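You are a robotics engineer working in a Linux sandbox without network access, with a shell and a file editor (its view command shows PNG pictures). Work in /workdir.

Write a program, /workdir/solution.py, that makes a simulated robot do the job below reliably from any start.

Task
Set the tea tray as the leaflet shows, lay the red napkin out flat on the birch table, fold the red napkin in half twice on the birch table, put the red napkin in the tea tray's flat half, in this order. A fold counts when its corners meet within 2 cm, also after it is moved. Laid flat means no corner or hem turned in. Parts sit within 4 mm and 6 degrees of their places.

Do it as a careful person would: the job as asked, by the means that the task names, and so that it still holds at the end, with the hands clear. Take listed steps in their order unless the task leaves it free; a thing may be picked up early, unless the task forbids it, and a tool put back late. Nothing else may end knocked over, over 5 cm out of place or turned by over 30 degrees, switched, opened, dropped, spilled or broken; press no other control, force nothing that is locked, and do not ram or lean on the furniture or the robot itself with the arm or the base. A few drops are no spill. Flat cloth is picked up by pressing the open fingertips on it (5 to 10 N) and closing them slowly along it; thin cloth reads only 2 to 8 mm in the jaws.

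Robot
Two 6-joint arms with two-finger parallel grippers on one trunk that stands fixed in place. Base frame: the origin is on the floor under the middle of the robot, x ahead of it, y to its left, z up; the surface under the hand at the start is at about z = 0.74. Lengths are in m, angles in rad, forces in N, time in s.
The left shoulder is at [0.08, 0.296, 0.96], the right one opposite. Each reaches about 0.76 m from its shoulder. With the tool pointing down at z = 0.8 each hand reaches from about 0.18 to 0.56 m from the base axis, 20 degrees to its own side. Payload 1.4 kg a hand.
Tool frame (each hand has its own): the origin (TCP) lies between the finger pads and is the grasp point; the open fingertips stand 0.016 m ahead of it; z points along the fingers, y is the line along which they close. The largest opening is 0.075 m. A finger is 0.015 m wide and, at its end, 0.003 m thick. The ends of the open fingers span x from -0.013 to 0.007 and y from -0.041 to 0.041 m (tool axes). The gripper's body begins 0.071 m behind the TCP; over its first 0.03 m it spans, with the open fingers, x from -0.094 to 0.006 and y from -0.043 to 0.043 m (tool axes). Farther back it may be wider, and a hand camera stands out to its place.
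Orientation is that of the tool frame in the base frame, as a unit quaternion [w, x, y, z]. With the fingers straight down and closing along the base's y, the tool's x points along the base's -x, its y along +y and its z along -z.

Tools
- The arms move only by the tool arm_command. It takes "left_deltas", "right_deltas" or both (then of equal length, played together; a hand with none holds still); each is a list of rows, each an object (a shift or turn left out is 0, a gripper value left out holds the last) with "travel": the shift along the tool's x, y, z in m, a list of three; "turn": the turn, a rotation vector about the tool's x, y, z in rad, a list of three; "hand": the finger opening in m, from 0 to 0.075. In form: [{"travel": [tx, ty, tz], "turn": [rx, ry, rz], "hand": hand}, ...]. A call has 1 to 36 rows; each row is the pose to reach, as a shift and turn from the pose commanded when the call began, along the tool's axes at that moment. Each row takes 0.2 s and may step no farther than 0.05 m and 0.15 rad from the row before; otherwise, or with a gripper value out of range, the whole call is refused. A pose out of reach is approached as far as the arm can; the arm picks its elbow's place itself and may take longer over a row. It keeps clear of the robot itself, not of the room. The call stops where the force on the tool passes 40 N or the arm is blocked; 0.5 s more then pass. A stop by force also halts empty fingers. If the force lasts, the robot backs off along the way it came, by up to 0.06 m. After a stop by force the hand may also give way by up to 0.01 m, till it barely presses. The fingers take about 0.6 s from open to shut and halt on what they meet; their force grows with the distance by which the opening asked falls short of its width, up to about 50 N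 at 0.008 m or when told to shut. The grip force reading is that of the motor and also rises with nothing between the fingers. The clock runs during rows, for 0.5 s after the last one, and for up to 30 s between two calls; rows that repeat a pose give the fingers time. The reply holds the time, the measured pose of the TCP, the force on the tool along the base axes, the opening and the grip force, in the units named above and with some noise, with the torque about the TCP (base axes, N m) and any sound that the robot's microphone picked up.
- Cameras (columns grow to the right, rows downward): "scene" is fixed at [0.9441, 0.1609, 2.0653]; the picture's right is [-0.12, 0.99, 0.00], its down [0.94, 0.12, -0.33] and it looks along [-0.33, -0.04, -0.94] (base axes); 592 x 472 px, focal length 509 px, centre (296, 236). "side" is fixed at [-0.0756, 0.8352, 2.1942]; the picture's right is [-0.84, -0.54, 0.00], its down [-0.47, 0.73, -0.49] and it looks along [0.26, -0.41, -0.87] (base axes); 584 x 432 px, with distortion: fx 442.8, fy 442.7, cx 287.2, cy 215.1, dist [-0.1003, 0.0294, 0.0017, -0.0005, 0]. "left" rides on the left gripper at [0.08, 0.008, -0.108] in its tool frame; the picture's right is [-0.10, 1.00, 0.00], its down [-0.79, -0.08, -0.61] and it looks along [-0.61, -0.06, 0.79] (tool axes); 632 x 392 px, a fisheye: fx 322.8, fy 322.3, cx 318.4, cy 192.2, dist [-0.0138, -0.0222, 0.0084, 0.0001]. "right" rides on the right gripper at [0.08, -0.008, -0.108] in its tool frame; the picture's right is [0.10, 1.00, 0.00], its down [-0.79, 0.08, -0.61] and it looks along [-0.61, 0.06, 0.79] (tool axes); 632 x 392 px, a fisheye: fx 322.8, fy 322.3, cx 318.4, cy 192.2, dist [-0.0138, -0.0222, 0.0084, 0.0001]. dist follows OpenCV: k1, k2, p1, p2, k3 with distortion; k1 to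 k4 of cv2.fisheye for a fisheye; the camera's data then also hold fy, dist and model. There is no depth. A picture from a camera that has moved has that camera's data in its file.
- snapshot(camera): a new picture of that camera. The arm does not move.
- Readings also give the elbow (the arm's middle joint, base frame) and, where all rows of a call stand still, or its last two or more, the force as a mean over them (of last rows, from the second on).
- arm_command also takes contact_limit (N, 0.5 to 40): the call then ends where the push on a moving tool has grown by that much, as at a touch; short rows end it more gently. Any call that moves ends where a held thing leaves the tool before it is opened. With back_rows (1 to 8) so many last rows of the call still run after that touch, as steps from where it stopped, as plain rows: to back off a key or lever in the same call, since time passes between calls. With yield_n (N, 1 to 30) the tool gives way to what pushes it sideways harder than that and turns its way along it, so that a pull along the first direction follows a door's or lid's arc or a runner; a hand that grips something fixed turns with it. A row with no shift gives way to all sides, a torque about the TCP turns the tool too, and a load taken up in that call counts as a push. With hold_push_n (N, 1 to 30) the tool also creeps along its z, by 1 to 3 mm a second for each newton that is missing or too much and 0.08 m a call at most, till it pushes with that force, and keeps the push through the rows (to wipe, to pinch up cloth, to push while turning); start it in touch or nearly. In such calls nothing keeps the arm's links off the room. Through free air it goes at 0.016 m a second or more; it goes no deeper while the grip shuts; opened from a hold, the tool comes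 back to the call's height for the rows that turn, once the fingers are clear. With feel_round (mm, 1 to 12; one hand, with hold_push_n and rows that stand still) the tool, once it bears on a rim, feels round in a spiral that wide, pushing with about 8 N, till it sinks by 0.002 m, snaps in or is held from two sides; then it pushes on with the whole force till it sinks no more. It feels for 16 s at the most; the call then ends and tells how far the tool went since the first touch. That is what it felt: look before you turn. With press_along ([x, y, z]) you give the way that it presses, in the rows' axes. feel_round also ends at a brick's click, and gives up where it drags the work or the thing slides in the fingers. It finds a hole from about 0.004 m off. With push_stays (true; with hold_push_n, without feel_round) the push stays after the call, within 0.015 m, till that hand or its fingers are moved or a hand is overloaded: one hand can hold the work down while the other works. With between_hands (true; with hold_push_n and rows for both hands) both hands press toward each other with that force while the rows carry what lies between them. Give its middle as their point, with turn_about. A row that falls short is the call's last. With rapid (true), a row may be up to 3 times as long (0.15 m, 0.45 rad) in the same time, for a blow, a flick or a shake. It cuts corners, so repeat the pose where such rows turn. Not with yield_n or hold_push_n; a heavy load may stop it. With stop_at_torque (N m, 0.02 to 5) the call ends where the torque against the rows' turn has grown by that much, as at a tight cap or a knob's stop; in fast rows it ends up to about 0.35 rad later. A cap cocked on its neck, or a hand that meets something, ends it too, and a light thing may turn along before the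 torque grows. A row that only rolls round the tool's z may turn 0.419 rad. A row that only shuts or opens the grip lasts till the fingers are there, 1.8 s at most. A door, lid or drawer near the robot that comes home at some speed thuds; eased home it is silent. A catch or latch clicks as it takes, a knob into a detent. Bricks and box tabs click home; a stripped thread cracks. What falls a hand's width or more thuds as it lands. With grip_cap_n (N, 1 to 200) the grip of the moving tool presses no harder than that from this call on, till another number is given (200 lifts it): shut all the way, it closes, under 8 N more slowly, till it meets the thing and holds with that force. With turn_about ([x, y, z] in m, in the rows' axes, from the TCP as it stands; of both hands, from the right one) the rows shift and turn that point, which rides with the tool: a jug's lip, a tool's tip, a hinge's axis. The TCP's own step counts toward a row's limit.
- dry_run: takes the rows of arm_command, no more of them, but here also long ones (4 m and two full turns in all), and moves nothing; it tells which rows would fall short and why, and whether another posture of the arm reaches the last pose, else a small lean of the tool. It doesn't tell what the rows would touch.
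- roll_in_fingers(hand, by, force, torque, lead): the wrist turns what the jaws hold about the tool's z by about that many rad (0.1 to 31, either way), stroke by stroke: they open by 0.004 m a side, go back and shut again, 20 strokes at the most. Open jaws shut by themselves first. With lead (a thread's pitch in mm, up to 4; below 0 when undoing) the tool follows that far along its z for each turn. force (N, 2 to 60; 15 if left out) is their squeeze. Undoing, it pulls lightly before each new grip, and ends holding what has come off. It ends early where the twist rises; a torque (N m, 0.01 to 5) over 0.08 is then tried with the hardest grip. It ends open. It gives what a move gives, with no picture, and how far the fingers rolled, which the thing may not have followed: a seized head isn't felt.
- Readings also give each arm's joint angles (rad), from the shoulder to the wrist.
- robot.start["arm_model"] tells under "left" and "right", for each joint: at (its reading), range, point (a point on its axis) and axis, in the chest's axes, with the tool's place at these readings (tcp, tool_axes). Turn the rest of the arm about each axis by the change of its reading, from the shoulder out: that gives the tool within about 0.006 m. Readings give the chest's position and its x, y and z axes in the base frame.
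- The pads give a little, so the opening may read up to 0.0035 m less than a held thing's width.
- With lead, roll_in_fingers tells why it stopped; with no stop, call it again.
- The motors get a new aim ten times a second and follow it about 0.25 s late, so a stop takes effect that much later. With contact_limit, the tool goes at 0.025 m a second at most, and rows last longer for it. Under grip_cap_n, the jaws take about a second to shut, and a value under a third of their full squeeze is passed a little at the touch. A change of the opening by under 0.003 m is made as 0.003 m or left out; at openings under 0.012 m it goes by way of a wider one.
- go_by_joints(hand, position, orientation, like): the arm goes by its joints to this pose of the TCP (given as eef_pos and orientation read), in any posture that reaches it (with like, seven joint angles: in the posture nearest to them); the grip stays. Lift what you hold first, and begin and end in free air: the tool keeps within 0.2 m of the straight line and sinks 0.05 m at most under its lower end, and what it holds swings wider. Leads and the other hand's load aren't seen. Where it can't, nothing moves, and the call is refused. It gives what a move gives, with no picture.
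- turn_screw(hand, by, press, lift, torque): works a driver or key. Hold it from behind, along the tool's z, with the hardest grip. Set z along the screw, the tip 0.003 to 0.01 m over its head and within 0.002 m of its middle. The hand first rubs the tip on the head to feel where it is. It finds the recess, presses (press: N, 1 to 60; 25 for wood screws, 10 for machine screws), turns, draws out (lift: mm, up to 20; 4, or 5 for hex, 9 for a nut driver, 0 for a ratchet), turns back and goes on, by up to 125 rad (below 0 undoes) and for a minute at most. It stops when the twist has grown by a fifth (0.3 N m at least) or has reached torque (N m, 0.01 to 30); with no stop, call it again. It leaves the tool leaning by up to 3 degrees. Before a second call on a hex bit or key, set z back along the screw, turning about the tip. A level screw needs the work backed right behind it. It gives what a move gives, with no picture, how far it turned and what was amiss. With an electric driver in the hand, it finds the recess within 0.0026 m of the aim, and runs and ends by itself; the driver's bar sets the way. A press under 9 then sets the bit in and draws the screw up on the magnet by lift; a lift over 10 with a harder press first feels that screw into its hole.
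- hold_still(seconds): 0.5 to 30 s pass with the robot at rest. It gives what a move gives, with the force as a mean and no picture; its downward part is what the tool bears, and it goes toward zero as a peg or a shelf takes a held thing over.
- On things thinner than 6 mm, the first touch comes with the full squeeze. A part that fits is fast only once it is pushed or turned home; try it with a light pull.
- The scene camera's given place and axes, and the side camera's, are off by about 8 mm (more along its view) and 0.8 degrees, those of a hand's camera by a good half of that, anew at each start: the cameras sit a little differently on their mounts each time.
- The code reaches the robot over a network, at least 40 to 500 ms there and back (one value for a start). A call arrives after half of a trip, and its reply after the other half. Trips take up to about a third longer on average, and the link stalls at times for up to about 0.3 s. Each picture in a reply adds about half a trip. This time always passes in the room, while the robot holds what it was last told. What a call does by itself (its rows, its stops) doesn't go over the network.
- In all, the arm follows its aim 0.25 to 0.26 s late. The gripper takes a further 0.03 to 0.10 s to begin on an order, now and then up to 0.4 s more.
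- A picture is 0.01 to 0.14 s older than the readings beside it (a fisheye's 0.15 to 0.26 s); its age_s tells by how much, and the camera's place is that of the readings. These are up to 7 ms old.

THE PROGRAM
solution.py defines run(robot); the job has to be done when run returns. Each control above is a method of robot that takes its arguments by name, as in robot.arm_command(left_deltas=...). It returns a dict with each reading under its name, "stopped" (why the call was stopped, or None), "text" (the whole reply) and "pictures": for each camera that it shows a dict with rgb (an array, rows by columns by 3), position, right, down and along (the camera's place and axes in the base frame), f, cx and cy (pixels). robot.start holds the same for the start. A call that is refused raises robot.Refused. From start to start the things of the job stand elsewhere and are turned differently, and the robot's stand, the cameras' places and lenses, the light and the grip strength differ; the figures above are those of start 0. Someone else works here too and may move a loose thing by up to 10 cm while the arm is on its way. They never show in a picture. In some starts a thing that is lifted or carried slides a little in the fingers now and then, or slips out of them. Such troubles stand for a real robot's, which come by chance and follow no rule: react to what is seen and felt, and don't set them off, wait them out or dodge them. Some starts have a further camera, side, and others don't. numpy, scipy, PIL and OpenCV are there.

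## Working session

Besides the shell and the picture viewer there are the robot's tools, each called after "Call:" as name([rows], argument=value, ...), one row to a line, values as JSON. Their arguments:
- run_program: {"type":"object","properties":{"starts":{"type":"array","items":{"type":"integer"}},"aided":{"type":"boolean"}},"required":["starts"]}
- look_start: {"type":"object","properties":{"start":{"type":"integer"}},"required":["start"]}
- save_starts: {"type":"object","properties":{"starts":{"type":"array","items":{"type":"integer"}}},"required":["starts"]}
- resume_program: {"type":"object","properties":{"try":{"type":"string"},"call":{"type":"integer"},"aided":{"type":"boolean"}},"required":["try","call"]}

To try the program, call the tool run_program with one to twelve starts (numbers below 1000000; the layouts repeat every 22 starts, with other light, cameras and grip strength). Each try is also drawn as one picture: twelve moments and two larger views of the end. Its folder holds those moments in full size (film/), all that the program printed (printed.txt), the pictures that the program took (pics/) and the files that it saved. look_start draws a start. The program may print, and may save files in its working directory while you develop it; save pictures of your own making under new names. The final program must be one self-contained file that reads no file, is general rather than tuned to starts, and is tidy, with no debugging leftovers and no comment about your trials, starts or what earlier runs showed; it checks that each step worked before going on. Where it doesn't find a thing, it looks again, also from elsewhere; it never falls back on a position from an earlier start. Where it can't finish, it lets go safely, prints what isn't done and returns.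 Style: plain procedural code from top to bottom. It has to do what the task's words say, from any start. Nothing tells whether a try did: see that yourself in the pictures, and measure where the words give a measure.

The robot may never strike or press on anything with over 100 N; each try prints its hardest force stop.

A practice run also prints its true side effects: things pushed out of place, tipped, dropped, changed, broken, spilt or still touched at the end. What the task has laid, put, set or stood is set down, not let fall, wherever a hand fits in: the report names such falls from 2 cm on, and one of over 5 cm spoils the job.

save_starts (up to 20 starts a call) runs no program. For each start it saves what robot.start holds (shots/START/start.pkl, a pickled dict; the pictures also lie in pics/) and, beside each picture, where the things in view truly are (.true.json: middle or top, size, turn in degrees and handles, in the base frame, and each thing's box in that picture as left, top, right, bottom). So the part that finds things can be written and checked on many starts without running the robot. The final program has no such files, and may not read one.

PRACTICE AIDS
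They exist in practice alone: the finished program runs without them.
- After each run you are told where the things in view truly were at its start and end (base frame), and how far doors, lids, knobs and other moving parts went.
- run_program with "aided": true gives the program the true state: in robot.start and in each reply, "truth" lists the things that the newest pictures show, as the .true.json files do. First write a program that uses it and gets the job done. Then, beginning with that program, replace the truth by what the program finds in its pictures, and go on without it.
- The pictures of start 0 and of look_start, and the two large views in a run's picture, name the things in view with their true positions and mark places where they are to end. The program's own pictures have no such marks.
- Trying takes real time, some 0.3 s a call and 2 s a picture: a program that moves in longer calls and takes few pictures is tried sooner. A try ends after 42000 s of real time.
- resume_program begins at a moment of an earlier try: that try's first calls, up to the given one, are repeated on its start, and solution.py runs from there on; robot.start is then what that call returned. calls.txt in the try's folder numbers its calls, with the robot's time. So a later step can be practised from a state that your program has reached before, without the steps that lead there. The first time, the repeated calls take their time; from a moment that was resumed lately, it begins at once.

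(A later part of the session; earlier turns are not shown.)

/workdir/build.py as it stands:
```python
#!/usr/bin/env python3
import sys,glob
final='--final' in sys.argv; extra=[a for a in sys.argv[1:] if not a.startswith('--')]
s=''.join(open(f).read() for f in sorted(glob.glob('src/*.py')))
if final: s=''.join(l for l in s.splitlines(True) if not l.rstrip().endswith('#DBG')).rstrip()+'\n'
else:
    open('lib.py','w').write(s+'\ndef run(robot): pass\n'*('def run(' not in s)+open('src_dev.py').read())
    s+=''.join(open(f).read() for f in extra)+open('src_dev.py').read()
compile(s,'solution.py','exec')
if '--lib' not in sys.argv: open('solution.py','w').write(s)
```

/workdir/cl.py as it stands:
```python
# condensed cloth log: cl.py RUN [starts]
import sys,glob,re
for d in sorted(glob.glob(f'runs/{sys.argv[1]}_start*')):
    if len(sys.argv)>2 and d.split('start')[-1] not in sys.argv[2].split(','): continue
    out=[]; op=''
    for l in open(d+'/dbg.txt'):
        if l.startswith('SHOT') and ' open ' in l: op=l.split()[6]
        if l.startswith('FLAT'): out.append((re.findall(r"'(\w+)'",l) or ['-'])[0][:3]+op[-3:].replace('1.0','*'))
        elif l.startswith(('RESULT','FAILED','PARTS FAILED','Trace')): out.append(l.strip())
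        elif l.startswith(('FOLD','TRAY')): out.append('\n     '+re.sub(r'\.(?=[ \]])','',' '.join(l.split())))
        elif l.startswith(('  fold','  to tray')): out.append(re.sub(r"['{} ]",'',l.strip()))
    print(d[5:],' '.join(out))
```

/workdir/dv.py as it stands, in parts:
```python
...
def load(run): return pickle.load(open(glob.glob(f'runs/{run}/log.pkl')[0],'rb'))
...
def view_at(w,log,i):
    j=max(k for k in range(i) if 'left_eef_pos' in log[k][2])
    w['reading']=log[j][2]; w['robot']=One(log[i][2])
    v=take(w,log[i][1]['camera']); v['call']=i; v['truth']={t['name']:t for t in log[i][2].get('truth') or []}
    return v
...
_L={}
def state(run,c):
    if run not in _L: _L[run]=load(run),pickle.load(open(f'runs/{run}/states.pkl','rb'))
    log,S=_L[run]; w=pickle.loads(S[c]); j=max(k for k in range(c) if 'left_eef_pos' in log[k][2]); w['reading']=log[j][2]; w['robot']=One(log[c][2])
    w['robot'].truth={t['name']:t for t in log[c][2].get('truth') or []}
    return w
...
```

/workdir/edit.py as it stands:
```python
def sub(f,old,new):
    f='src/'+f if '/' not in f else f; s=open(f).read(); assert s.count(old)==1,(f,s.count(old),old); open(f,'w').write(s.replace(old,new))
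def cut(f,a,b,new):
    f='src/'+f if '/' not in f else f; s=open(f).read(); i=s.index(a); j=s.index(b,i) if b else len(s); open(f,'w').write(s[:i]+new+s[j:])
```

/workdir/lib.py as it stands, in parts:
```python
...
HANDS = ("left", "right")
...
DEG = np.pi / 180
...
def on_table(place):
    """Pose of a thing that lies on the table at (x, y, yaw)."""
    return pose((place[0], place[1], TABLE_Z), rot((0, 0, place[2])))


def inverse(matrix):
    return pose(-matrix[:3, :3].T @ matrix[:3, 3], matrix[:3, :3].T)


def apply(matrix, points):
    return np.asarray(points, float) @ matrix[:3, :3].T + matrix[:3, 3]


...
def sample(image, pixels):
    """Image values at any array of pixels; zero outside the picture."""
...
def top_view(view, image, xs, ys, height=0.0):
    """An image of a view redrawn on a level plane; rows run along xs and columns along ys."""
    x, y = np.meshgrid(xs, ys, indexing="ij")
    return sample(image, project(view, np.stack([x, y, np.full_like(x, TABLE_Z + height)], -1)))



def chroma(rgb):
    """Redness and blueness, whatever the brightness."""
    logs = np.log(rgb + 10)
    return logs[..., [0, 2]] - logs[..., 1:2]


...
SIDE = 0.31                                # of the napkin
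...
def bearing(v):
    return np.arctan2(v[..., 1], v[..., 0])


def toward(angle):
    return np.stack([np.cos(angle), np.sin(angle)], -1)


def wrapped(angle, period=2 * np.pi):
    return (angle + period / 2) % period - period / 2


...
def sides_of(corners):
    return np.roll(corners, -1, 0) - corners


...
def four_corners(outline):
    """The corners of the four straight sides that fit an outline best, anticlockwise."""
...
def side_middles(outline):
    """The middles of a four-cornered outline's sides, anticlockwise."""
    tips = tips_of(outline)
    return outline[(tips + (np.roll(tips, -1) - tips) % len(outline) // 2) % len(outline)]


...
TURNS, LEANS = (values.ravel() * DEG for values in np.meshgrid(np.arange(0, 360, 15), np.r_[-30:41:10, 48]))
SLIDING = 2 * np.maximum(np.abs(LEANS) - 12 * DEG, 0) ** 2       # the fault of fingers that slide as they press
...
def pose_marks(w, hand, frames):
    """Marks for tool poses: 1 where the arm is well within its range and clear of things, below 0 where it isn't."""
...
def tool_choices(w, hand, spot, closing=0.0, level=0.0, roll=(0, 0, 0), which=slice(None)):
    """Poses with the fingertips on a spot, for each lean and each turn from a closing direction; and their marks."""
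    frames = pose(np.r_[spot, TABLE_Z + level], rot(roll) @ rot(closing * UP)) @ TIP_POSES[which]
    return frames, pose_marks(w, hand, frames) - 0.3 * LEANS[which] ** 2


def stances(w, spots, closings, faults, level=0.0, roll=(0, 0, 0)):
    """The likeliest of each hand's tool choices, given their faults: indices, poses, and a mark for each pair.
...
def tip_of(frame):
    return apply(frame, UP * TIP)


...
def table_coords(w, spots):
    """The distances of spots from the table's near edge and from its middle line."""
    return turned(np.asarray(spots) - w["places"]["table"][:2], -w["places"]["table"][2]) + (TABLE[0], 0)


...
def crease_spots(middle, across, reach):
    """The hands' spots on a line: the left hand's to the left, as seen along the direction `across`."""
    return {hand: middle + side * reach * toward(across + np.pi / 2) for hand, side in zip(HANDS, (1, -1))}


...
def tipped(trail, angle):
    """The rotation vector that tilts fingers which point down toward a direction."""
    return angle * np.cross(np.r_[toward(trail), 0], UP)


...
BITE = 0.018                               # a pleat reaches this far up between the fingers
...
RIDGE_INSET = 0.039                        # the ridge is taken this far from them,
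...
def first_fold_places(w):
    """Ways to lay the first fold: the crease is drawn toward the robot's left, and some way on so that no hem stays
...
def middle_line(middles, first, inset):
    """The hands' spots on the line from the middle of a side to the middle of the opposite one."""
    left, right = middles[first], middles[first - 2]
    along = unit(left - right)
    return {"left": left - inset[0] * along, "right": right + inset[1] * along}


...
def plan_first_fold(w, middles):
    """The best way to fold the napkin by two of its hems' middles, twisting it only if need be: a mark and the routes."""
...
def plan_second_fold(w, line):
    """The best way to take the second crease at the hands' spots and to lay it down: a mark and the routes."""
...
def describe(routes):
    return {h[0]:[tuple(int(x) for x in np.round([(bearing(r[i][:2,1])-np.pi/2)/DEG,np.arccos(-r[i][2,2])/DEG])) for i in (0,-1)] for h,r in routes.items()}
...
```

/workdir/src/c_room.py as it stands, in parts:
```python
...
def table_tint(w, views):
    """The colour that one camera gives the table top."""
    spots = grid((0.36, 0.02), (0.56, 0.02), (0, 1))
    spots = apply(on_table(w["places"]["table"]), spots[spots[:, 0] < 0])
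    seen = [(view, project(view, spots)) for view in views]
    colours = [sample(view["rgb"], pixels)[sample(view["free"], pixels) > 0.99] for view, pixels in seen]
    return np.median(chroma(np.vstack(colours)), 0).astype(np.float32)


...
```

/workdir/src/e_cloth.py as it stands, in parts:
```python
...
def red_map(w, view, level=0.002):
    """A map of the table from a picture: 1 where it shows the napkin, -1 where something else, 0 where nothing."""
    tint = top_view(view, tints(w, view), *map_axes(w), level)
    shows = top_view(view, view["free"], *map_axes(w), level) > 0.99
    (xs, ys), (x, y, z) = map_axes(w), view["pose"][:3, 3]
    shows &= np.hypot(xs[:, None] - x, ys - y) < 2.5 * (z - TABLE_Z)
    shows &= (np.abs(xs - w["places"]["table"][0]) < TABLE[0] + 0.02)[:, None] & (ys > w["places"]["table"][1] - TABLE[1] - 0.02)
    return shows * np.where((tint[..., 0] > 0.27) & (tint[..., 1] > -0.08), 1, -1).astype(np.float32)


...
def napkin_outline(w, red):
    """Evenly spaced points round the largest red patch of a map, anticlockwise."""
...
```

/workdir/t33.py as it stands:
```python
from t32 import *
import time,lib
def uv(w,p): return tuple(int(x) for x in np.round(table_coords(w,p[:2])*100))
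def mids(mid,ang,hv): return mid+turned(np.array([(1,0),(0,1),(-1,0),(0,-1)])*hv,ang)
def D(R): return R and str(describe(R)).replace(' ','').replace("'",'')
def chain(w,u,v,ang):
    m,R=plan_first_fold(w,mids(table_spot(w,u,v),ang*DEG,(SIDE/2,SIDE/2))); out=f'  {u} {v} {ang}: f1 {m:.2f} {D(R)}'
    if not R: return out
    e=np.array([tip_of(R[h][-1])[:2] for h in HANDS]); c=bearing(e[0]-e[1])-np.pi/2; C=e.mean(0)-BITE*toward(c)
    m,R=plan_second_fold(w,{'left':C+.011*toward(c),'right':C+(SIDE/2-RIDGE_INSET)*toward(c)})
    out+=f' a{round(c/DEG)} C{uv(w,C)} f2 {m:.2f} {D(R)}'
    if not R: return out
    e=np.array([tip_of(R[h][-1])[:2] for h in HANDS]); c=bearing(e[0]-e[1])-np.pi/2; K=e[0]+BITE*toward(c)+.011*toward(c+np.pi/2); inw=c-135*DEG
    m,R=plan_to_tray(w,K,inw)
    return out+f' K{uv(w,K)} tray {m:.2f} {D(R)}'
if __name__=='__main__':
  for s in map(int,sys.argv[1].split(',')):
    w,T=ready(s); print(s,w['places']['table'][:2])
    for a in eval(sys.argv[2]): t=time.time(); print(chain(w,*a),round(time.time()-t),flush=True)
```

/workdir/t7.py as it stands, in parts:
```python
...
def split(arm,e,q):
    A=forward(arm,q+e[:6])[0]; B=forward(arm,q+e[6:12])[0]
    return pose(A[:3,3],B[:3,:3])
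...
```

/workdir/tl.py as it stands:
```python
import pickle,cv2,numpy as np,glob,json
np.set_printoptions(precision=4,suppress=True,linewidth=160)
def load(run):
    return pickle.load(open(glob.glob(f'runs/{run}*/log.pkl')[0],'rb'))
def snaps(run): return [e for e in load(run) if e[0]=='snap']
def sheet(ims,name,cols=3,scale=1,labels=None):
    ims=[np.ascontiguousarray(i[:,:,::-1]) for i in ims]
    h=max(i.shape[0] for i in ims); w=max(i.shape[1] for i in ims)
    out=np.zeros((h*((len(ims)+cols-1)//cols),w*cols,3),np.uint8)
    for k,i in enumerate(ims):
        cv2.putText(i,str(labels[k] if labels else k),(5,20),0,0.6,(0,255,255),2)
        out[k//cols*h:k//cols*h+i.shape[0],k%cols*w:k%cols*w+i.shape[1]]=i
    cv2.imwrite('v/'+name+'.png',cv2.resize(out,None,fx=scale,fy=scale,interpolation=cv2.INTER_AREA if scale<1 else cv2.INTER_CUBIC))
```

```bash
cd /workdir && PYTHONPATH=. python - <<'E'
from edit import *
sub('src/e_cloth.py','np.where((tint[..., 0] > 0.27) & (tint[..., 1] > -0.08), 1, -1)','np.where((tint[..., 0] > 0.14) & (tint.sum(-1) > 0.32), 1, -1)')
sub('src/c_room.py','''    colours = [sample(view["rgb"], pixels)[sample(view["free"], pixels) > 0.99] for view, pixels in seen]
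    return np.median(chroma(np.vstack(colours)), 0).astype(np.float32)''','''    colours = np.vstack([sample(view["rgb"], pixels)[sample(view["free"], pixels) > 0.99] for view, pixels in seen])
    plain = (colours.max(1) < max(246, np.percentile(colours.max(1), 8) + 1)) & (chroma(colours).sum(1) < 0.25)
    return np.median(chroma(colours[plain]), 0).astype(np.float32)''')
E
cat > t94.py <<'E'
# t94.py RUN,.. cols scale tags: close top views at every shot of a tag (fold2: only when quartered)
from dv import *
import sys,dv
ims=[];L=[]
for d in sum([sorted(glob.glob(f'runs/{r}*')) for r in sys.argv[1].split(',')],[]):
    run=d[5:]; log=load(run); S=[(int(l.split()[1]),l.split()[2],float(l.split()[6])) for l in open(d+'/dbg.txt') if l.startswith('SHOT') and 'sides' in l]
    for c,tag,op in S:
        if tag not in sys.argv[4].split(',') or (tag=='fold2' and op>.42): continue
        w=state(run,c); v=view_at(w,log,c); T=v['truth']; tb=w['places']['table']
        if v['name'] in HANDS: continue
        p=apply(on_table(tb)@inverse(on_table(np.r_[T['birch table']['top'][:2],0])),T['red napkin']['own_corners'])
        m=napkin_outline(w,red_map(w,v)).mean(0); res=.001; xs=m[0]+np.arange(.125,-.125,-res); ys=m[1]+np.arange(.125,-.125,-res)
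        im=np.clip(top_view(v,v['rgb'],xs,ys,.004),0,255); im=np.uint8(255*(im/255)**.8).copy()
        for i,q in enumerate(p): cv2.circle(im,(int((ys[0]-q[1])/res),int((xs[0]-q[0])/res)),2,[(0,0,255),(255,255,0),(0,255,255),(0,255,0)][i],-1)
        ims.append(im); L.append(f'{run[9:]} {tag} {cdist(p,p).max()*1000:.0f} z{np.round((p[:,2]-.74)*1000).astype(int)}')
    dv._L.clear()
sheet(ims,'a',int(sys.argv[2]),float(sys.argv[3]),L)
E
./build.py --lib; python t94.py 115 5 1.0 fold2
```

```text
(no output)
```

View /workdir/v/a.png

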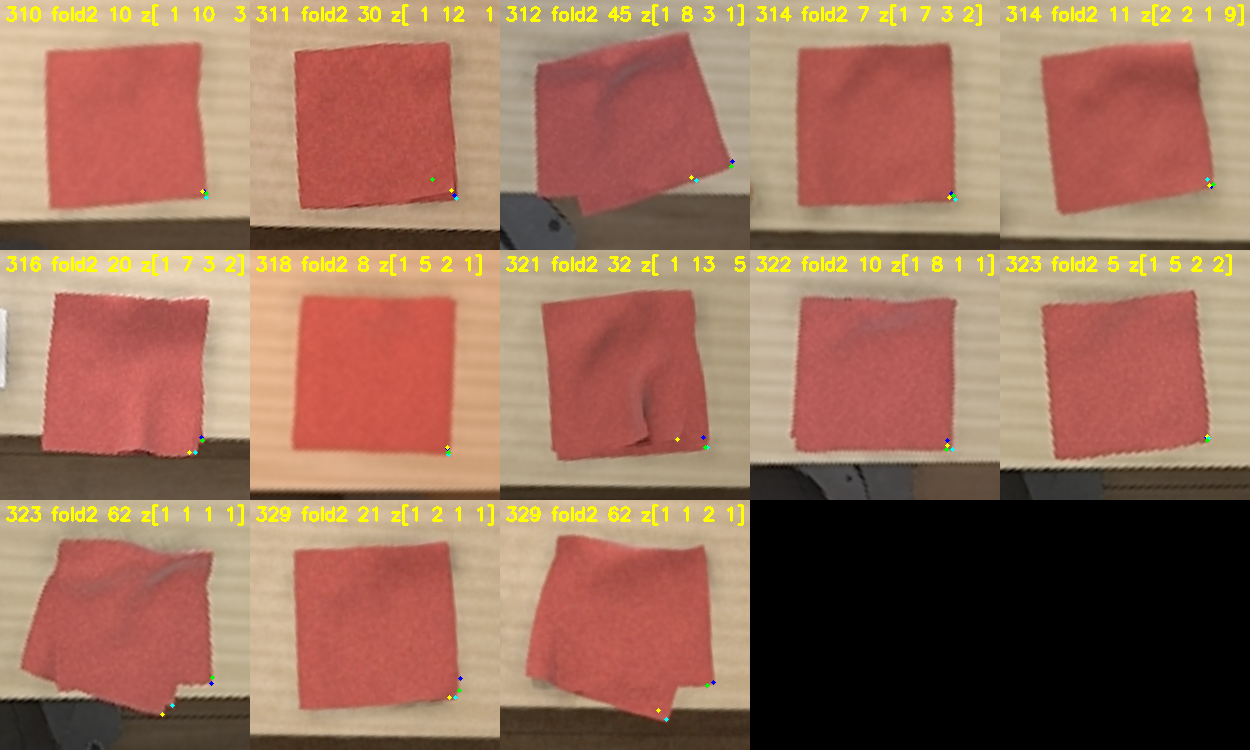

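```bash
cd /workdir && for s in 308 310 311 312 314 316 318 321 322 323 329; do echo "== $s"; grep -m2 "  fold " runs/115_start$s/dbg.txt | cut -c1-110; grep -m1 FOLD1 runs/115_start$s/dbg.txt; done; cat t86.py; cat t89.py
```

```text
== 308
  fold 1.18 {'l': [(-87, 10), (-135, 36)], 'r': [(-267, 20), (45, 40)]}
  fold -0.56 {'l': [(-42, 48), (-90, 49)], 'r': [(-42, 20), (-90, 15)]}
FOLD1 10:306 20:312 21:10 30:7 31:306 32:311 [154. 310. 154. 319.] 3 0.504
== 310
  fold 2.36 {'l': [(-86, 0), (-150, 35)], 'r': [(-266, 10), (30, 36)]}
  fold -0.21 {'l': [(-59, 48), (-90, 49)], 'r': [(-59, 30), (-90, 16)]}
FOLD1 10:301 20:312 21:12 30:3 31:303 32:313 [155. 311. 156. 317.] 3 0.507
== 311
  fold -47.98 {'l': [(-86, 0), (-147, 34)], 'r': [(-266, 10), (-183, 34)]}
  fold 0.3 {'l': [(-68, 35), (-90, 36)], 'r': [(-248, 44), (90, 28)]}
FOLD1 10:311 20:319 21:12 30:26 31:289 32:297 [155. 317. 154. 305.] 9 0.496
== 312
  fold 1.87 {'l': [(-85, 30), (-135, 40)], 'r': [(-265, 20), (27, 38)]}
  fold -1.0 {'l': [(-34, 44), (-75, 45)], 'r': [(-34, 25), (-75, 19)]}
FOLD1 10:309 20:317 21:9 30:3 31:309 32:317 [157. 317. 154. 316.] 5 0.511
== 314
  fold 3.05 {'l': [(-81, 10), (-132, 39)], 'r': [(-261, 0), (30, 35)]}
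  fold 0.11 {'l': [(-58, 44), (-90, 45)], 'r': [(-238, 30), (90, 16)]}
FOLD1 10:310 20:317 21:8 30:5 31:306 32:314 [155. 314. 154. 315.] 5 0.506
== 316
  fold 2.17 {'l': [(-88, 20), (-150, 35)], 'r': [(-268, 0), (30, 35)]}
  fold 0.0 {'l': [(-59, 44), (-90, 45)], 'r': [(-239, 35), (90, 20)]}
FOLD1 10:309 20:313 21:7 30:4 31:307 32:312 [157. 313. 151. 317.] 4 0.504
== 318
  fold 2.76 {'l': [(-261, 20), (30, 35)], 'r': [(-261, 10), (30, 36)]}
  fold 0.2 {'l': [(-58, 40), (-90, 41)], 'r': [(-238, 40), (90, 24)]}
FOLD1 10:309 20:318 21:8 30:12 31:306 32:315 [154. 313. 153. 314.] 4 0.5
== 321
  fold 2.16 {'l': [(-93, 10), (-147, 35)], 'r': [(87, 10), (15, 36)]}
  fold 0.48 {'l': [(-74, 40), (-90, 41)], 'r': [(-254, 40), (90, 24)]}
FOLD1 10:307 20:318 21:11 30:11 31:303 32:314 [156. 316. 153. 315.] 4 0.506
== 322
  fold 3.26 {'l': [(90, 0), (15, 40)], 'r': [(90, 10), (15, 36)]}
  fold 0.48 {'l': [(-73, 40), (-90, 41)], 'r': [(-253, 40), (90, 24)]}
FOLD1 10:308 20:315 21:8 30:3 31:309 32:316 [153. 315. 153. 315.] 3 0.502
== 323
  fold 2.16 {'l': [(-80, 10), (-150, 36)], 'r': [(-260, 20), (30, 40)]}
  fold 0.3 {'l': [(-58, 44), (-90, 45)], 'r': [(-58, 35), (-90, 20)]}
FOLD1 10:307 20:312 21:6 30:7 31:304 32:310 [154. 311. 157. 317.] 4 0.509
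== 329
  fold 2.59 {'l': [(-83, 0), (-132, 35)], 'r': [(-263, 0), (30, 35)]}
  fold 0.05 {'l': [(-59, 44), (-90, 45)], 'r': [(-239, 30), (90, 16)]}
FOLD1 10:310 20:318 21:7 30:5 31:308 32:316 [155. 315. 154. 315.] 2 0.507
from t33 import *
from multiprocessing import Pool
def f(s):
    w,T=ready(s); out=f"{s} {w['places']['table'][:2]}"
    for a in eval(sys.argv[2]): out+='\n'+chain(w,*a)
    return out
with Pool(2) as p:
    for o in p.imap(f,map(int,sys.argv[1].split(','))): print(o,flush=True)
# t89.py RUNS : replan fold 2 on logged states
from dv import *
import sys,dv,lib,os
from multiprocessing import Pool
def f(run):
    log=load(run); S=[(int(l.split()[1]),l.split()[2]) for l in open(f'runs/{run}/dbg.txt') if l.startswith('SHOT')]
    cs=[c for c,t in S if t=='fold1']
    if not cs: return
    w=state(run,cs[0]); v=view_at(w,log,cs[0]); red=red_map(w,v); lib.see_napkin=lambda w:(red,napkin_outline(w,red)); o=lib.see_folded(w)[1]
    line=middle_line(side_middles(o),creased_side(w,o),(.011,RIDGE_INSET)); m,R=plan_second_fold(w,line); dv._L.clear()
    return f"{run[9:]} {np.round(w['places']['table'][:2],2)} C{np.round(table_coords(w,line['left']),2)} {m:.2f} "+(str(describe(R)).replace(' ','').replace("'",'')+str(np.round(table_coords(w,tip_of(R['left'][-1])[:2]),2)) if R else '')
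runs=[os.path.basename(r) for a in sys.argv[1].split(',') for r in sorted(glob.glob(f'runs/{a}*'))]
with Pool(2) as p:
    for o in p.imap(f,runs):
        if o: print(o,flush=True)
```

```bash
cd /workdir && cat t33.py; cat > t95.py <<'E'
# t95.py RUNS : replan fold 1 on logged flat states, then fold 2 on the predicted crease
from dv import *
import sys,dv,lib,os,time
from multiprocessing import Pool
def flat_state(run):
    log=load(run); lines=list(open(f'runs/{run}/dbg.txt')); k=[i for i,l in enumerate(lines) if l.startswith('  fold ')]
    if not k: return None,None
    c=[int(l.split()[1]) for l in lines[:k[0]] if l.startswith('SHOT') and ' flat ' in l][-1]
    w=state(run,c); v=view_at(w,log,c); o=napkin_outline(w,red_map(w,v)); dv._L.clear(); return w,o
def chain2(w,m,R):
    if not R: return 'none'
    l,r=(tip_of(R[h][-1])[:2] for h in HANDS); across=bearing(l-r)-np.pi/2; middle=(l+r)/2+(SIDE/4-BITE)*toward(across)
    line={"left": middle-(SIDE/4-.011)*toward(across),"right": middle+(SIDE/4-RIDGE_INSET)*toward(across)}
    m2,R2=plan_second_fold(w,line); D=describe(R); first=bearing(np.subtract(*(tip_of(R[h][0])[:2] for h in HANDS)))-np.pi/2
    tw=[int(wrapped((D[h][1][0]-D[h][0][0])*DEG-(across-first))/DEG) for h in 'lr']
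    S=lambda x:str(x).replace(' ','').replace("'",'')
    return f"{m:.2f} {S(D)} tw{S(tw)} ac{across/DEG:.0f} M{S(np.round(table_coords(w,middle),2).tolist())} | {m2:.2f} "+(S(describe(R2)) if R2 else '')
def f(run):
    w,o=flat_state(run)
    if w is None: return
    c=four_corners(o); t=time.time(); m,R=plan_first_fold(w,side_middles(o)); t=time.time()-t
    return f"{run[9:]} {np.round(w['places']['table'][:2],2)} {np.round(table_coords(w,c.mean(0)),2)} {wrapped(bearing(sides_of(c)[0]),np.pi/2)/DEG:.0f} {t:.0f}s "+chain2(w,m,R)
if __name__=='__main__':
    runs=[os.path.basename(r) for a in sys.argv[1].split(',') for r in sorted(glob.glob(f'runs/{a}*'))]
    with Pool(2) as p:
        for o in p.imap(f,runs):
            if o: print(o,flush=True)
E
OMP_NUM_THREADS=1 timeout 570 python t95.py 114,115,113
```

```text
from t32 import *
import time,lib
def uv(w,p): return tuple(int(x) for x in np.round(table_coords(w,p[:2])*100))
def mids(mid,ang,hv): return mid+turned(np.array([(1,0),(0,1),(-1,0),(0,-1)])*hv,ang)
def D(R): return R and str(describe(R)).replace(' ','').replace("'",'')
def chain(w,u,v,ang):
    m,R=plan_first_fold(w,mids(table_spot(w,u,v),ang*DEG,(SIDE/2,SIDE/2))); out=f'  {u} {v} {ang}: f1 {m:.2f} {D(R)}'
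    if not R: return out
    e=np.array([tip_of(R[h][-1])[:2] for h in HANDS]); c=bearing(e[0]-e[1])-np.pi/2; C=e.mean(0)-BITE*toward(c)
    m,R=plan_second_fold(w,{'left':C+.011*toward(c),'right':C+(SIDE/2-RIDGE_INSET)*toward(c)})
    out+=f' a{round(c/DEG)} C{uv(w,C)} f2 {m:.2f} {D(R)}'
    if not R: return out
    e=np.array([tip_of(R[h][-1])[:2] for h in HANDS]); c=bearing(e[0]-e[1])-np.pi/2; K=e[0]+BITE*toward(c)+.011*toward(c+np.pi/2); inw=c-135*DEG
    m,R=plan_to_tray(w,K,inw)
    return out+f' K{uv(w,K)} tray {m:.2f} {D(R)}'
if __name__=='__main__':
  for s in map(int,sys.argv[1].split(',')):
    w,T=ready(s); print(s,w['places']['table'][:2])
    for a in eval(sys.argv[2]): t=time.time(); print(chain(w,*a),round(time.time()-t),flush=True)
286 [0.63 0.17] [ 0.17 -0.27] -4 0s none
287 [0.73 0.13] [ 0.21 -0.28] -8 3s none
288 [0.63 0.18] [ 0.19 -0.27] 3 4s 2.13 {l:[(-88,10),(-150,36)],r:[(-268,20),(30,40)]} tw[0,0] ac-60 M[0.21,-0.34] | 0.11 {l:[(-60,40),(-90,41)],r:[(-60,35),(-90,20)]}
289 [0.64 0.11] [ 0.19 -0.29] 2 5s -47.86 {l:[(-88,10),(-147,35)],r:[(-268,20),(-183,35)]} tw[19,163] ac-76 M[0.2,-0.19] | 0.30 {l:[(-76,40),(-90,41)],r:[(-256,40),(90,24)]}
290 [0.74 0.12] [ 0.18 -0.28] -3 3s 2.72 {l:[(86,20),(30,36)],r:[(86,0),(30,35)]} tw[0,0] ac-60 M[0.14,-0.16] | -0.01 {l:[(-60,30),(-90,31)],r:[(-240,48),(90,31)]}
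291 [0.73 0.12] [ 0.2  -0.28] 4 2s 2.03 {l:[(-86,30),(-135,36)],r:[(-266,10),(45,36)]} tw[0,0] ac-45 M[0.14,-0.22] | -0.04 {l:[(-45,48),(-90,49)],r:[(-225,25),(90,12)]}
292 [0.73 0.16] [ 0.19 -0.28] 9 2s 3.16 {l:[(-81,10),(-132,35)],r:[(-261,0),(30,35)]} tw[17,0] ac-60 M[0.16,-0.22] | 0.48 {l:[(-60,40),(-90,41)],r:[(-240,40),(90,24)]}
294 [0.68 0.06] [ 0.19 -0.28] -1 4s 1.85 {l:[(-91,30),(-150,35)],r:[(89,0),(30,35)]} tw[0,0] ac-60 M[0.2,-0.19] | 0.23 {l:[(-60,40),(-90,41)],r:[(-240,40),(90,24)]}
295 [0.64 0.18] [ 0.18 -0.28] 5 3s 2.50 {l:[(-85,0),(-150,35)],r:[(-265,10),(30,36)]} tw[0,0] ac-60 M[0.22,-0.28] | 0.14 {l:[(-60,40),(-90,41)],r:[(-60,40),(-90,24)]}
296 [0.64 0.22] [ 0.19 -0.28] 11 3s 2.48 {l:[(11,40),(30,45)],r:[(11,0),(30,35)]} tw[0,0] ac-60 M[0.24,-0.28] | 0.06 {l:[(-60,40),(-90,41)],r:[(-240,35),(90,20)]}
298 [0.68 0.12] [ 0.18 -0.28] 5 5s 2.15 {l:[(-85,10),(-150,36)],r:[(-265,20),(30,40)]} tw[0,0] ac-60 M[0.15,-0.31] | 0.29 {l:[(-60,48),(-90,49)],r:[(-60,35),(-90,20)]}
300 [0.67 0.23] [ 0.19 -0.27] 5 3s 3.02 {l:[(-85,10),(-132,39)],r:[(-265,10),(30,36)]} tw[18,0] ac-60 M[0.19,-0.31] | 0.46 {l:[(-60,40),(-90,41)],r:[(-240,40),(90,24)]}
308 [0.64 0.16] [ 0.17 -0.27] 2 4s 0.75 {l:[(-88,0),(-135,35)],r:[(-268,10),(45,36)]} tw[0,0] ac-45 M[0.24,-0.34] | -0.54 {l:[(-45,48),(-90,49)],r:[(-45,20),(-90,15)]}
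310 [0.64 0.18] [ 0.2  -0.27] 4 3s 2.32 {l:[(-87,0),(-150,35)],r:[(-267,10),(30,36)]} tw[0,0] ac-60 M[0.22,-0.34] | 0.11 {l:[(-60,40),(-90,41)],r:[(-60,35),(-90,20)]}
311 [0.64 0.11] [ 0.2  -0.28] 5 5s -47.86 {l:[(-86,0),(-147,34)],r:[(-266,10),(-183,34)]} tw[18,162] ac-75 M[0.2,-0.16] | 0.38 {l:[(-75,40),(-90,41)],r:[(-255,40),(90,24)]}
312 [0.74 0.11] [ 0.2  -0.27] 6 3s 1.83 {l:[(-84,30),(-135,40)],r:[(-264,20),(27,38)]} tw[0,-17] ac-45 M[0.09,-0.25] | -0.24 {l:[(-45,44),(-75,45)],r:[(-45,35),(-75,20)]}
314 [0.73 0.16] [ 0.19 -0.28] 9 2s 3.06 {l:[(-81,10),(-132,39)],r:[(-261,0),(30,35)]} tw[18,0] ac-60 M[0.16,-0.22] | 0.48 {l:[(-60,40),(-90,41)],r:[(-240,40),(90,24)]}
316 [0.68 0.06] [ 0.18 -0.28] 1 2s 2.17 {l:[(-88,20),(-150,35)],r:[(-268,0),(30,35)]} tw[0,0] ac-60 M[0.2,-0.19] | 0.19 {l:[(-60,40),(-90,41)],r:[(-240,40),(90,24)]}
318 [0.64 0.22] [ 0.2  -0.27] 10 4s 2.78 {l:[(-261,20),(30,35)],r:[(-261,10),(30,36)]} tw[0,0] ac-60 M[0.22,-0.31] | 0.38 {l:[(-60,40),(-90,41)],r:[(-240,40),(90,24)]}
321 [0.68 0.12] [ 0.18 -0.27] -3 4s 2.17 {l:[(-93,10),(-147,35)],r:[(87,10),(15,36)]} tw[17,0] ac-75 M[0.2,-0.22] | 0.48 {l:[(-75,40),(-90,41)],r:[(-255,40),(90,24)]}
322 [0.68 0.22] [ 0.19 -0.28] 1 3s 3.25 {l:[(-270,0),(15,40)],r:[(-270,10),(15,36)]} tw[0,0] ac-75 M[0.21,-0.28] | 0.48 {l:[(-75,40),(-90,41)],r:[(-255,40),(90,24)]}
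323 [0.64 0.12] [ 0.19 -0.28] 10 4s 2.17 {l:[(-81,10),(-150,36)],r:[(-261,20),(30,40)]} tw[0,0] ac-60 M[0.19,-0.31] | 0.30 {l:[(-60,44),(-90,45)],r:[(-60,35),(-90,20)]}
329 [0.68 0.16] [ 0.2  -0.27] 7 3s 2.60 {l:[(-83,0),(-132,35)],r:[(-263,0),(30,35)]} tw[17,0] ac-60 M[0.2,-0.19] | 0.39 {l:[(-60,40),(-90,41)],r:[(-240,40),(90,24)]}
247 [0.73 0.12] [ 0.2  -0.28] 6 3s 2.04 {l:[(-84,30),(-135,40)],r:[(-264,20),(45,40)]} tw[0,0] ac-45 M[0.11,-0.22] | -0.04 {l:[(-45,48),(-90,49)],r:[(-225,25),(90,12)]}
251 [0.64 0.18] [ 0.2  -0.27] 3 5s 2.33 {l:[(-88,0),(-150,35)],r:[(-268,10),(30,36)]} tw[0,0] ac-60 M[0.22,-0.28] | 0.17 {l:[(-60,44),(-90,45)],r:[(-60,35),(-90,20)]}
253 [0.74 0.11] [ 0.2  -0.28] 2 2s 1.93 {l:[(-89,40),(-135,45)],r:[(-269,20),(27,38)]} tw[0,-17] ac-45 M[0.09,-0.25] | 0.08 {l:[(-45,44),(-90,45)],r:[(-45,35),(-90,20)]}
257 [0.64 0.12] [ 0.2  -0.28] 4 5s 2.19 {l:[(-86,10),(-150,36)],r:[(-266,20),(30,40)]} tw[0,0] ac-60 M[0.19,-0.31] | 0.30 {l:[(-60,44),(-90,45)],r:[(-60,35),(-90,20)]}
259 [0.63 0.17] [ 0.19 -0.28] 12 5s 2.27 {l:[(-78,10),(-150,36)],r:[(-258,20),(12,35)]} tw[0,-17] ac-60 M[0.21,-0.34] | 0.24 {l:[(-60,44),(-90,45)],r:[(-60,35),(-90,20)]}
260 [0.63 0.12] [ 0.18 -0.28] 6 7s 2.27 {l:[(-83,10),(-147,39)],r:[(-263,20),(-20,31)]} tw[18,-34] ac-76 M[0.17,-0.28] | 0.38 {l:[(-76,40),(-90,41)],r:[(-256,40),(90,24)]}
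262 [0.67 0.12] [ 0.18 -0.29] 5 4s 1.88 {l:[(-85,10),(-132,39)],r:[(-265,20),(12,35)]} tw[18,-17] ac-61 M[0.17,-0.19] | 0.48 {l:[(-61,40),(-90,41)],r:[(-241,40),(90,24)]}
263 [0.68 0.17] [ 0.18 -0.28] 9 3s 2.81 {l:[(-82,0),(-132,35)],r:[(-262,0),(30,35)]} tw[18,0] ac-60 M[0.2,-0.22] | 0.48 {l:[(-60,40),(-90,41)],r:[(-240,40),(90,24)]}
264 [0.63 0.17] [ 0.19 -0.28] 10 5s 2.02 {l:[(-81,10),(-150,36)],r:[(-261,20),(12,35)]} tw[0,-17] ac-60 M[0.21,-0.34] | 0.30 {l:[(-60,44),(-90,45)],r:[(-60,35),(-90,20)]}
277 [0.68 0.12] [ 0.2  -0.27] 1 4s 2.57 {l:[(-90,10),(-132,35)],r:[(-270,0),(30,35)]} tw[18,0] ac-60 M[0.2,-0.19] | 0.48 {l:[(-60,40),(-90,41)],r:[(-240,40),(90,24)]}
```

```bash
cd /workdir && python cl.py 114 287 | cut -c1-200 | head -30; cat t32.py | head -30; cat > t96.py <<'E'
from t95 import *
w,o=flat_state(sys.argv[1]); middles=side_middles(o)
places=first_fold_places(w)
print(len(places))
best=sorted(places,key=lambda p:-p[0])
spots=max((middle_line(middles,f,(.018,.018)) for f in range(4)),key=lambda s:s['left'][1]-s['right'][1])
along=spots['left']-spots['right']; closing,reach=bearing(along)-np.pi/2,np.linalg.norm(along)/2
askew={h:30*wrapped(TURNS,np.pi)**2+SLIDING for h in HANDS}
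taken,firsts,taking=stances(w,spots,{h:closing for h in HANDS},askew)
for h in HANDS: print(h,[(int(TURNS[i]/DEG),int(LEANS[i]/DEG),round(float(m),2)) for i,m in zip(taken[h],pose_marks(w,h,firsts[h]))])
print(np.round(taking,2))
for worth,middle,across,steps in best[:60:2]:
    ends=crease_spots(middle,across,reach); s=f'{worth:.2f} {np.round(table_coords(w,middle),2)} {across/DEG:.0f}'
    for h in HANDS:
        which=np.flatnonzero(askew[h]<1); fr,m=tool_choices(w,h,ends[h],across,.008,tipped(across,35*DEG),which)
        s+=f' {h[0]} '+' '.join(f'{t}:{m[np.round(TURNS[which]/DEG)==t].max():.1f}' for t in (0,180))
    print(s)
E
python t96.py 115_start311
```

```text
114_start287 RESULT variant 1 0.021 -.36 spr.48 com.65 dra.76 lay.72 dra.98 dra.98 fold-infNone -.98 fold2.53l:[(-91,20),(-132,39)],r:[(89,10),(30,36)] 
     FOLD1 10:311 20:323 21:13 30:9 31:305 32:317 [155 320 151 313] 4 0.503 fold0.16l:[(-59,40),(-90,41)],r:[(-239,40),(90,22)] 
     FOLD2 10:7 20:7 21:10 30:7 31:9 32:4 [160 155 154 155] 3 0.252 totray0.08l:[(29,20),(31,40)] 
     TRAY 10:15 20:3 21:17 30:6 31:20 32:4 [169 171 137 139] 16 0.245
from t23 import *
def ready(s):
    w,T=true_world(s); w['parts']={}
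    for n in PARTS: w['parts'][n]=goal_of(w,n)[0]
    for h,sd in (('left',1),('right',-1)): w['commanded'][h]=pose((0.22, sd * 0.46, 1.0), tool(sd * 45 * DEG, 0))
    return w,T
def options(w,h,spot,closing):
    F=np.array([fingertips(spot,closing+np.pi/2+k,l) for k in (0,np.pi) for l in np.arange(-40,50,5)*DEG]); m=pose_marks(w,h,F)
    return [(f,x,l) for f,x,l in zip(F,m,np.tile(np.arange(-40,50,5),2)) if x>.3]
if __name__=='__main__':
  for s in range(22):
    w,T=true_world(s); print(s,np.round(w['places']['table'][:2],2),end='; ')
  print()
  for s in map(int,sys.argv[1:]):
    w,T=ready(s); tb=w['places']['table']; print('layout',s,tb)
    for u in (.10,.14,.18):
      row=[]
      for phi in range(-90,90,15):   # long axis direction
        mid=tb[:2]+(-.4+u,-.28); n=toward(phi*DEG+np.pi/2); best=(-1,0,0)
        for k in (1,-1):
            A,B=options(w,'left',mid+k*.062*n,phi*DEG),options(w,'right',mid-k*.062*n,phi*DEG)
            for a in A:
                for b in B:
                    d=arms_apart(w,{'left':a[0],'right':b[0]})
                    if d>best[0]: best=(d,a[2],b[2])
        row.append(f'{phi}:{best[0]*1000:.0f}' if best[0]>-1 else f'{phi}:-')
      print(' u',u,' '.join(row))
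252
left [(180, 10, 1.0), (180, 20, 1.0), (180, 29, 1.0), (180, 0, 0.57), (180, 40, 0.82)]
right [(0, 0, 1.0), (180, 0, 1.0), (0, -10, 1.0), (180, -10, 1.0), (180, 10, 1.0), (0, 10, 1.0), (0, -20, 1.0), (180, -20, 1.0), (0, 20, 1.0), (180, 20, 1.0), (180, -29, 1.0), (0, -29, 1.0), (0, 29, 1.0), (180, 29, 1.0), (0, 40, 1.0), (180, 40, 1.0), (180, 48, 0.81), (0, 48, 0.61)]
[[ 0.99  0.99  0.99  0.99  0.99  0.99  0.96  0.96  0.96  0.96  0.92 -0.    0.92  0.83  0.85  0.85  0.6   0.4 ]
 [ 0.96  0.96  0.96  0.96  0.96  0.96  0.96  0.96  0.96  0.96  0.92  0.82  0.92  0.92  0.85  0.85  0.6   0.4 ]
 [ 0.92  0.92  0.92  0.92  0.92  0.92  0.92  0.92  0.92  0.92  0.92  0.92  0.92  0.92  0.85  0.85  0.6   0.4 ]
 [ 0.57  0.57  0.57  0.57  0.57  0.57  0.57  0.57  0.57  0.46  0.57 -0.51  0.57  0.17  0.57  0.41  0.42  0.4 ]
 [ 0.68  0.68  0.68  0.68  0.68  0.68  0.68  0.68  0.68  0.68  0.68  0.68  0.68  0.68  0.68  0.68  0.6   0.4 ]]
2.75 [ 0.18 -0.22] -75 l 0:1.0 180:0.4 r 0:1.0 180:-1.6
2.74 [ 0.22 -0.22] -75 l 0:0.9 180:0.1 r 0:1.0 180:-2.4
2.73 [ 0.2  -0.25] -75 l 0:0.9 180:0.5 r 0:1.0 180:-2.4
2.73 [ 0.16 -0.25] -75 l 0:1.0 180:0.8 r 0:-0.2 180:-1.6
2.65 [ 0.11 -0.17] -60 l 0:1.0 180:1.0 r 0:-2.7 180:-2.5
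2.63 [ 0.16 -0.22] -75 l 0:1.0 180:0.5 r 0:-0.1 180:-1.5
2.61 [ 0.12 -0.25] -75 l 0:1.0 180:1.0 r 0:-1.5 180:-1.8
2.57 [ 0.09 -0.14] -60 l 0:0.9 180:0.4 r 0:-2.9 180:-2.6
2.53 [ 0.16 -0.16] -75 l 0:1.0 180:-0.1 r 0:-0.1 180:-0.9
2.51 [ 0.2  -0.16] -75 l 0:0.9 180:-0.2 r 0:1.0 180:-1.3
2.51 [ 0.2  -0.22] -75 l 0:0.9 180:0.2 r 0:1.0 180:-2.0
2.50 [ 0.2  -0.13] -75 l 0:0.9 180:-0.5 r 0:0.8 180:-1.0
2.50 [ 0.18 -0.19] -75 l 0:1.0 180:0.0 r 0:1.0 180:-1.2
2.49 [ 0.18 -0.25] -75 l 0:1.0 180:0.7 r 0:1.0 180:-2.0
2.49 [ 0.22 -0.25] -75 l 0:0.9 180:0.3 r 0:1.0 180:-2.8
2.47 [ 0.2 -0.1] -75 l 0:0.3 180:-0.8 r 0:0.1 180:-0.7
2.43 [ 0.14 -0.25] -75 l 0:1.0 180:1.0 r 0:-0.2 180:-1.8
2.43 [ 0.22 -0.16] -75 l 0:0.9 180:-0.3 r 0:1.0 180:-1.6
2.40 [ 0.14 -0.16] -75 l 0:1.0 180:0.0 r 0:-0.2 180:-1.0
2.39 [ 0.11 -0.14] -60 l 0:0.8 180:0.4 r 0:-2.7 180:-2.4
2.39 [ 0.18 -0.13] -75 l 0:1.0 180:-0.3 r 0:-0.2 180:-0.7
2.37 [ 0.12 -0.25] -75 l 0:1.0 180:1.0 r 0:-1.5 180:-1.8
2.36 [ 0.16 -0.19] -75 l 0:1.0 180:0.2 r 0:-0.1 180:-1.2
2.35 [ 0.22 -0.28] -75 l 0:0.9 180:0.5 r 0:1.0 180:-3.3
2.34 [ 0.14 -0.24] -45 l 0:1.0 180:1.0 r 0:-0.8 180:-4.9
2.33 [ 0.09 -0.14] -60 l 0:0.9 180:0.4 r 0:-2.9 180:-2.6
2.33 [ 0.17 -0.26] -60 l 0:1.0 180:1.0 r 0:-0.2 180:-4.1
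2.33 [ 0.09 -0.2 ] -60 l 0:1.0 180:1.0 r 0:-3.0 180:-2.7
2.32 [ 0.12 -0.21] -45 l 0:1.0 180:1.0 r 0:-2.4 180:-4.4
2.31 [ 0.18 -0.28] -75 l 0:1.0 180:0.9 r 0:1.0 180:-2.6
```

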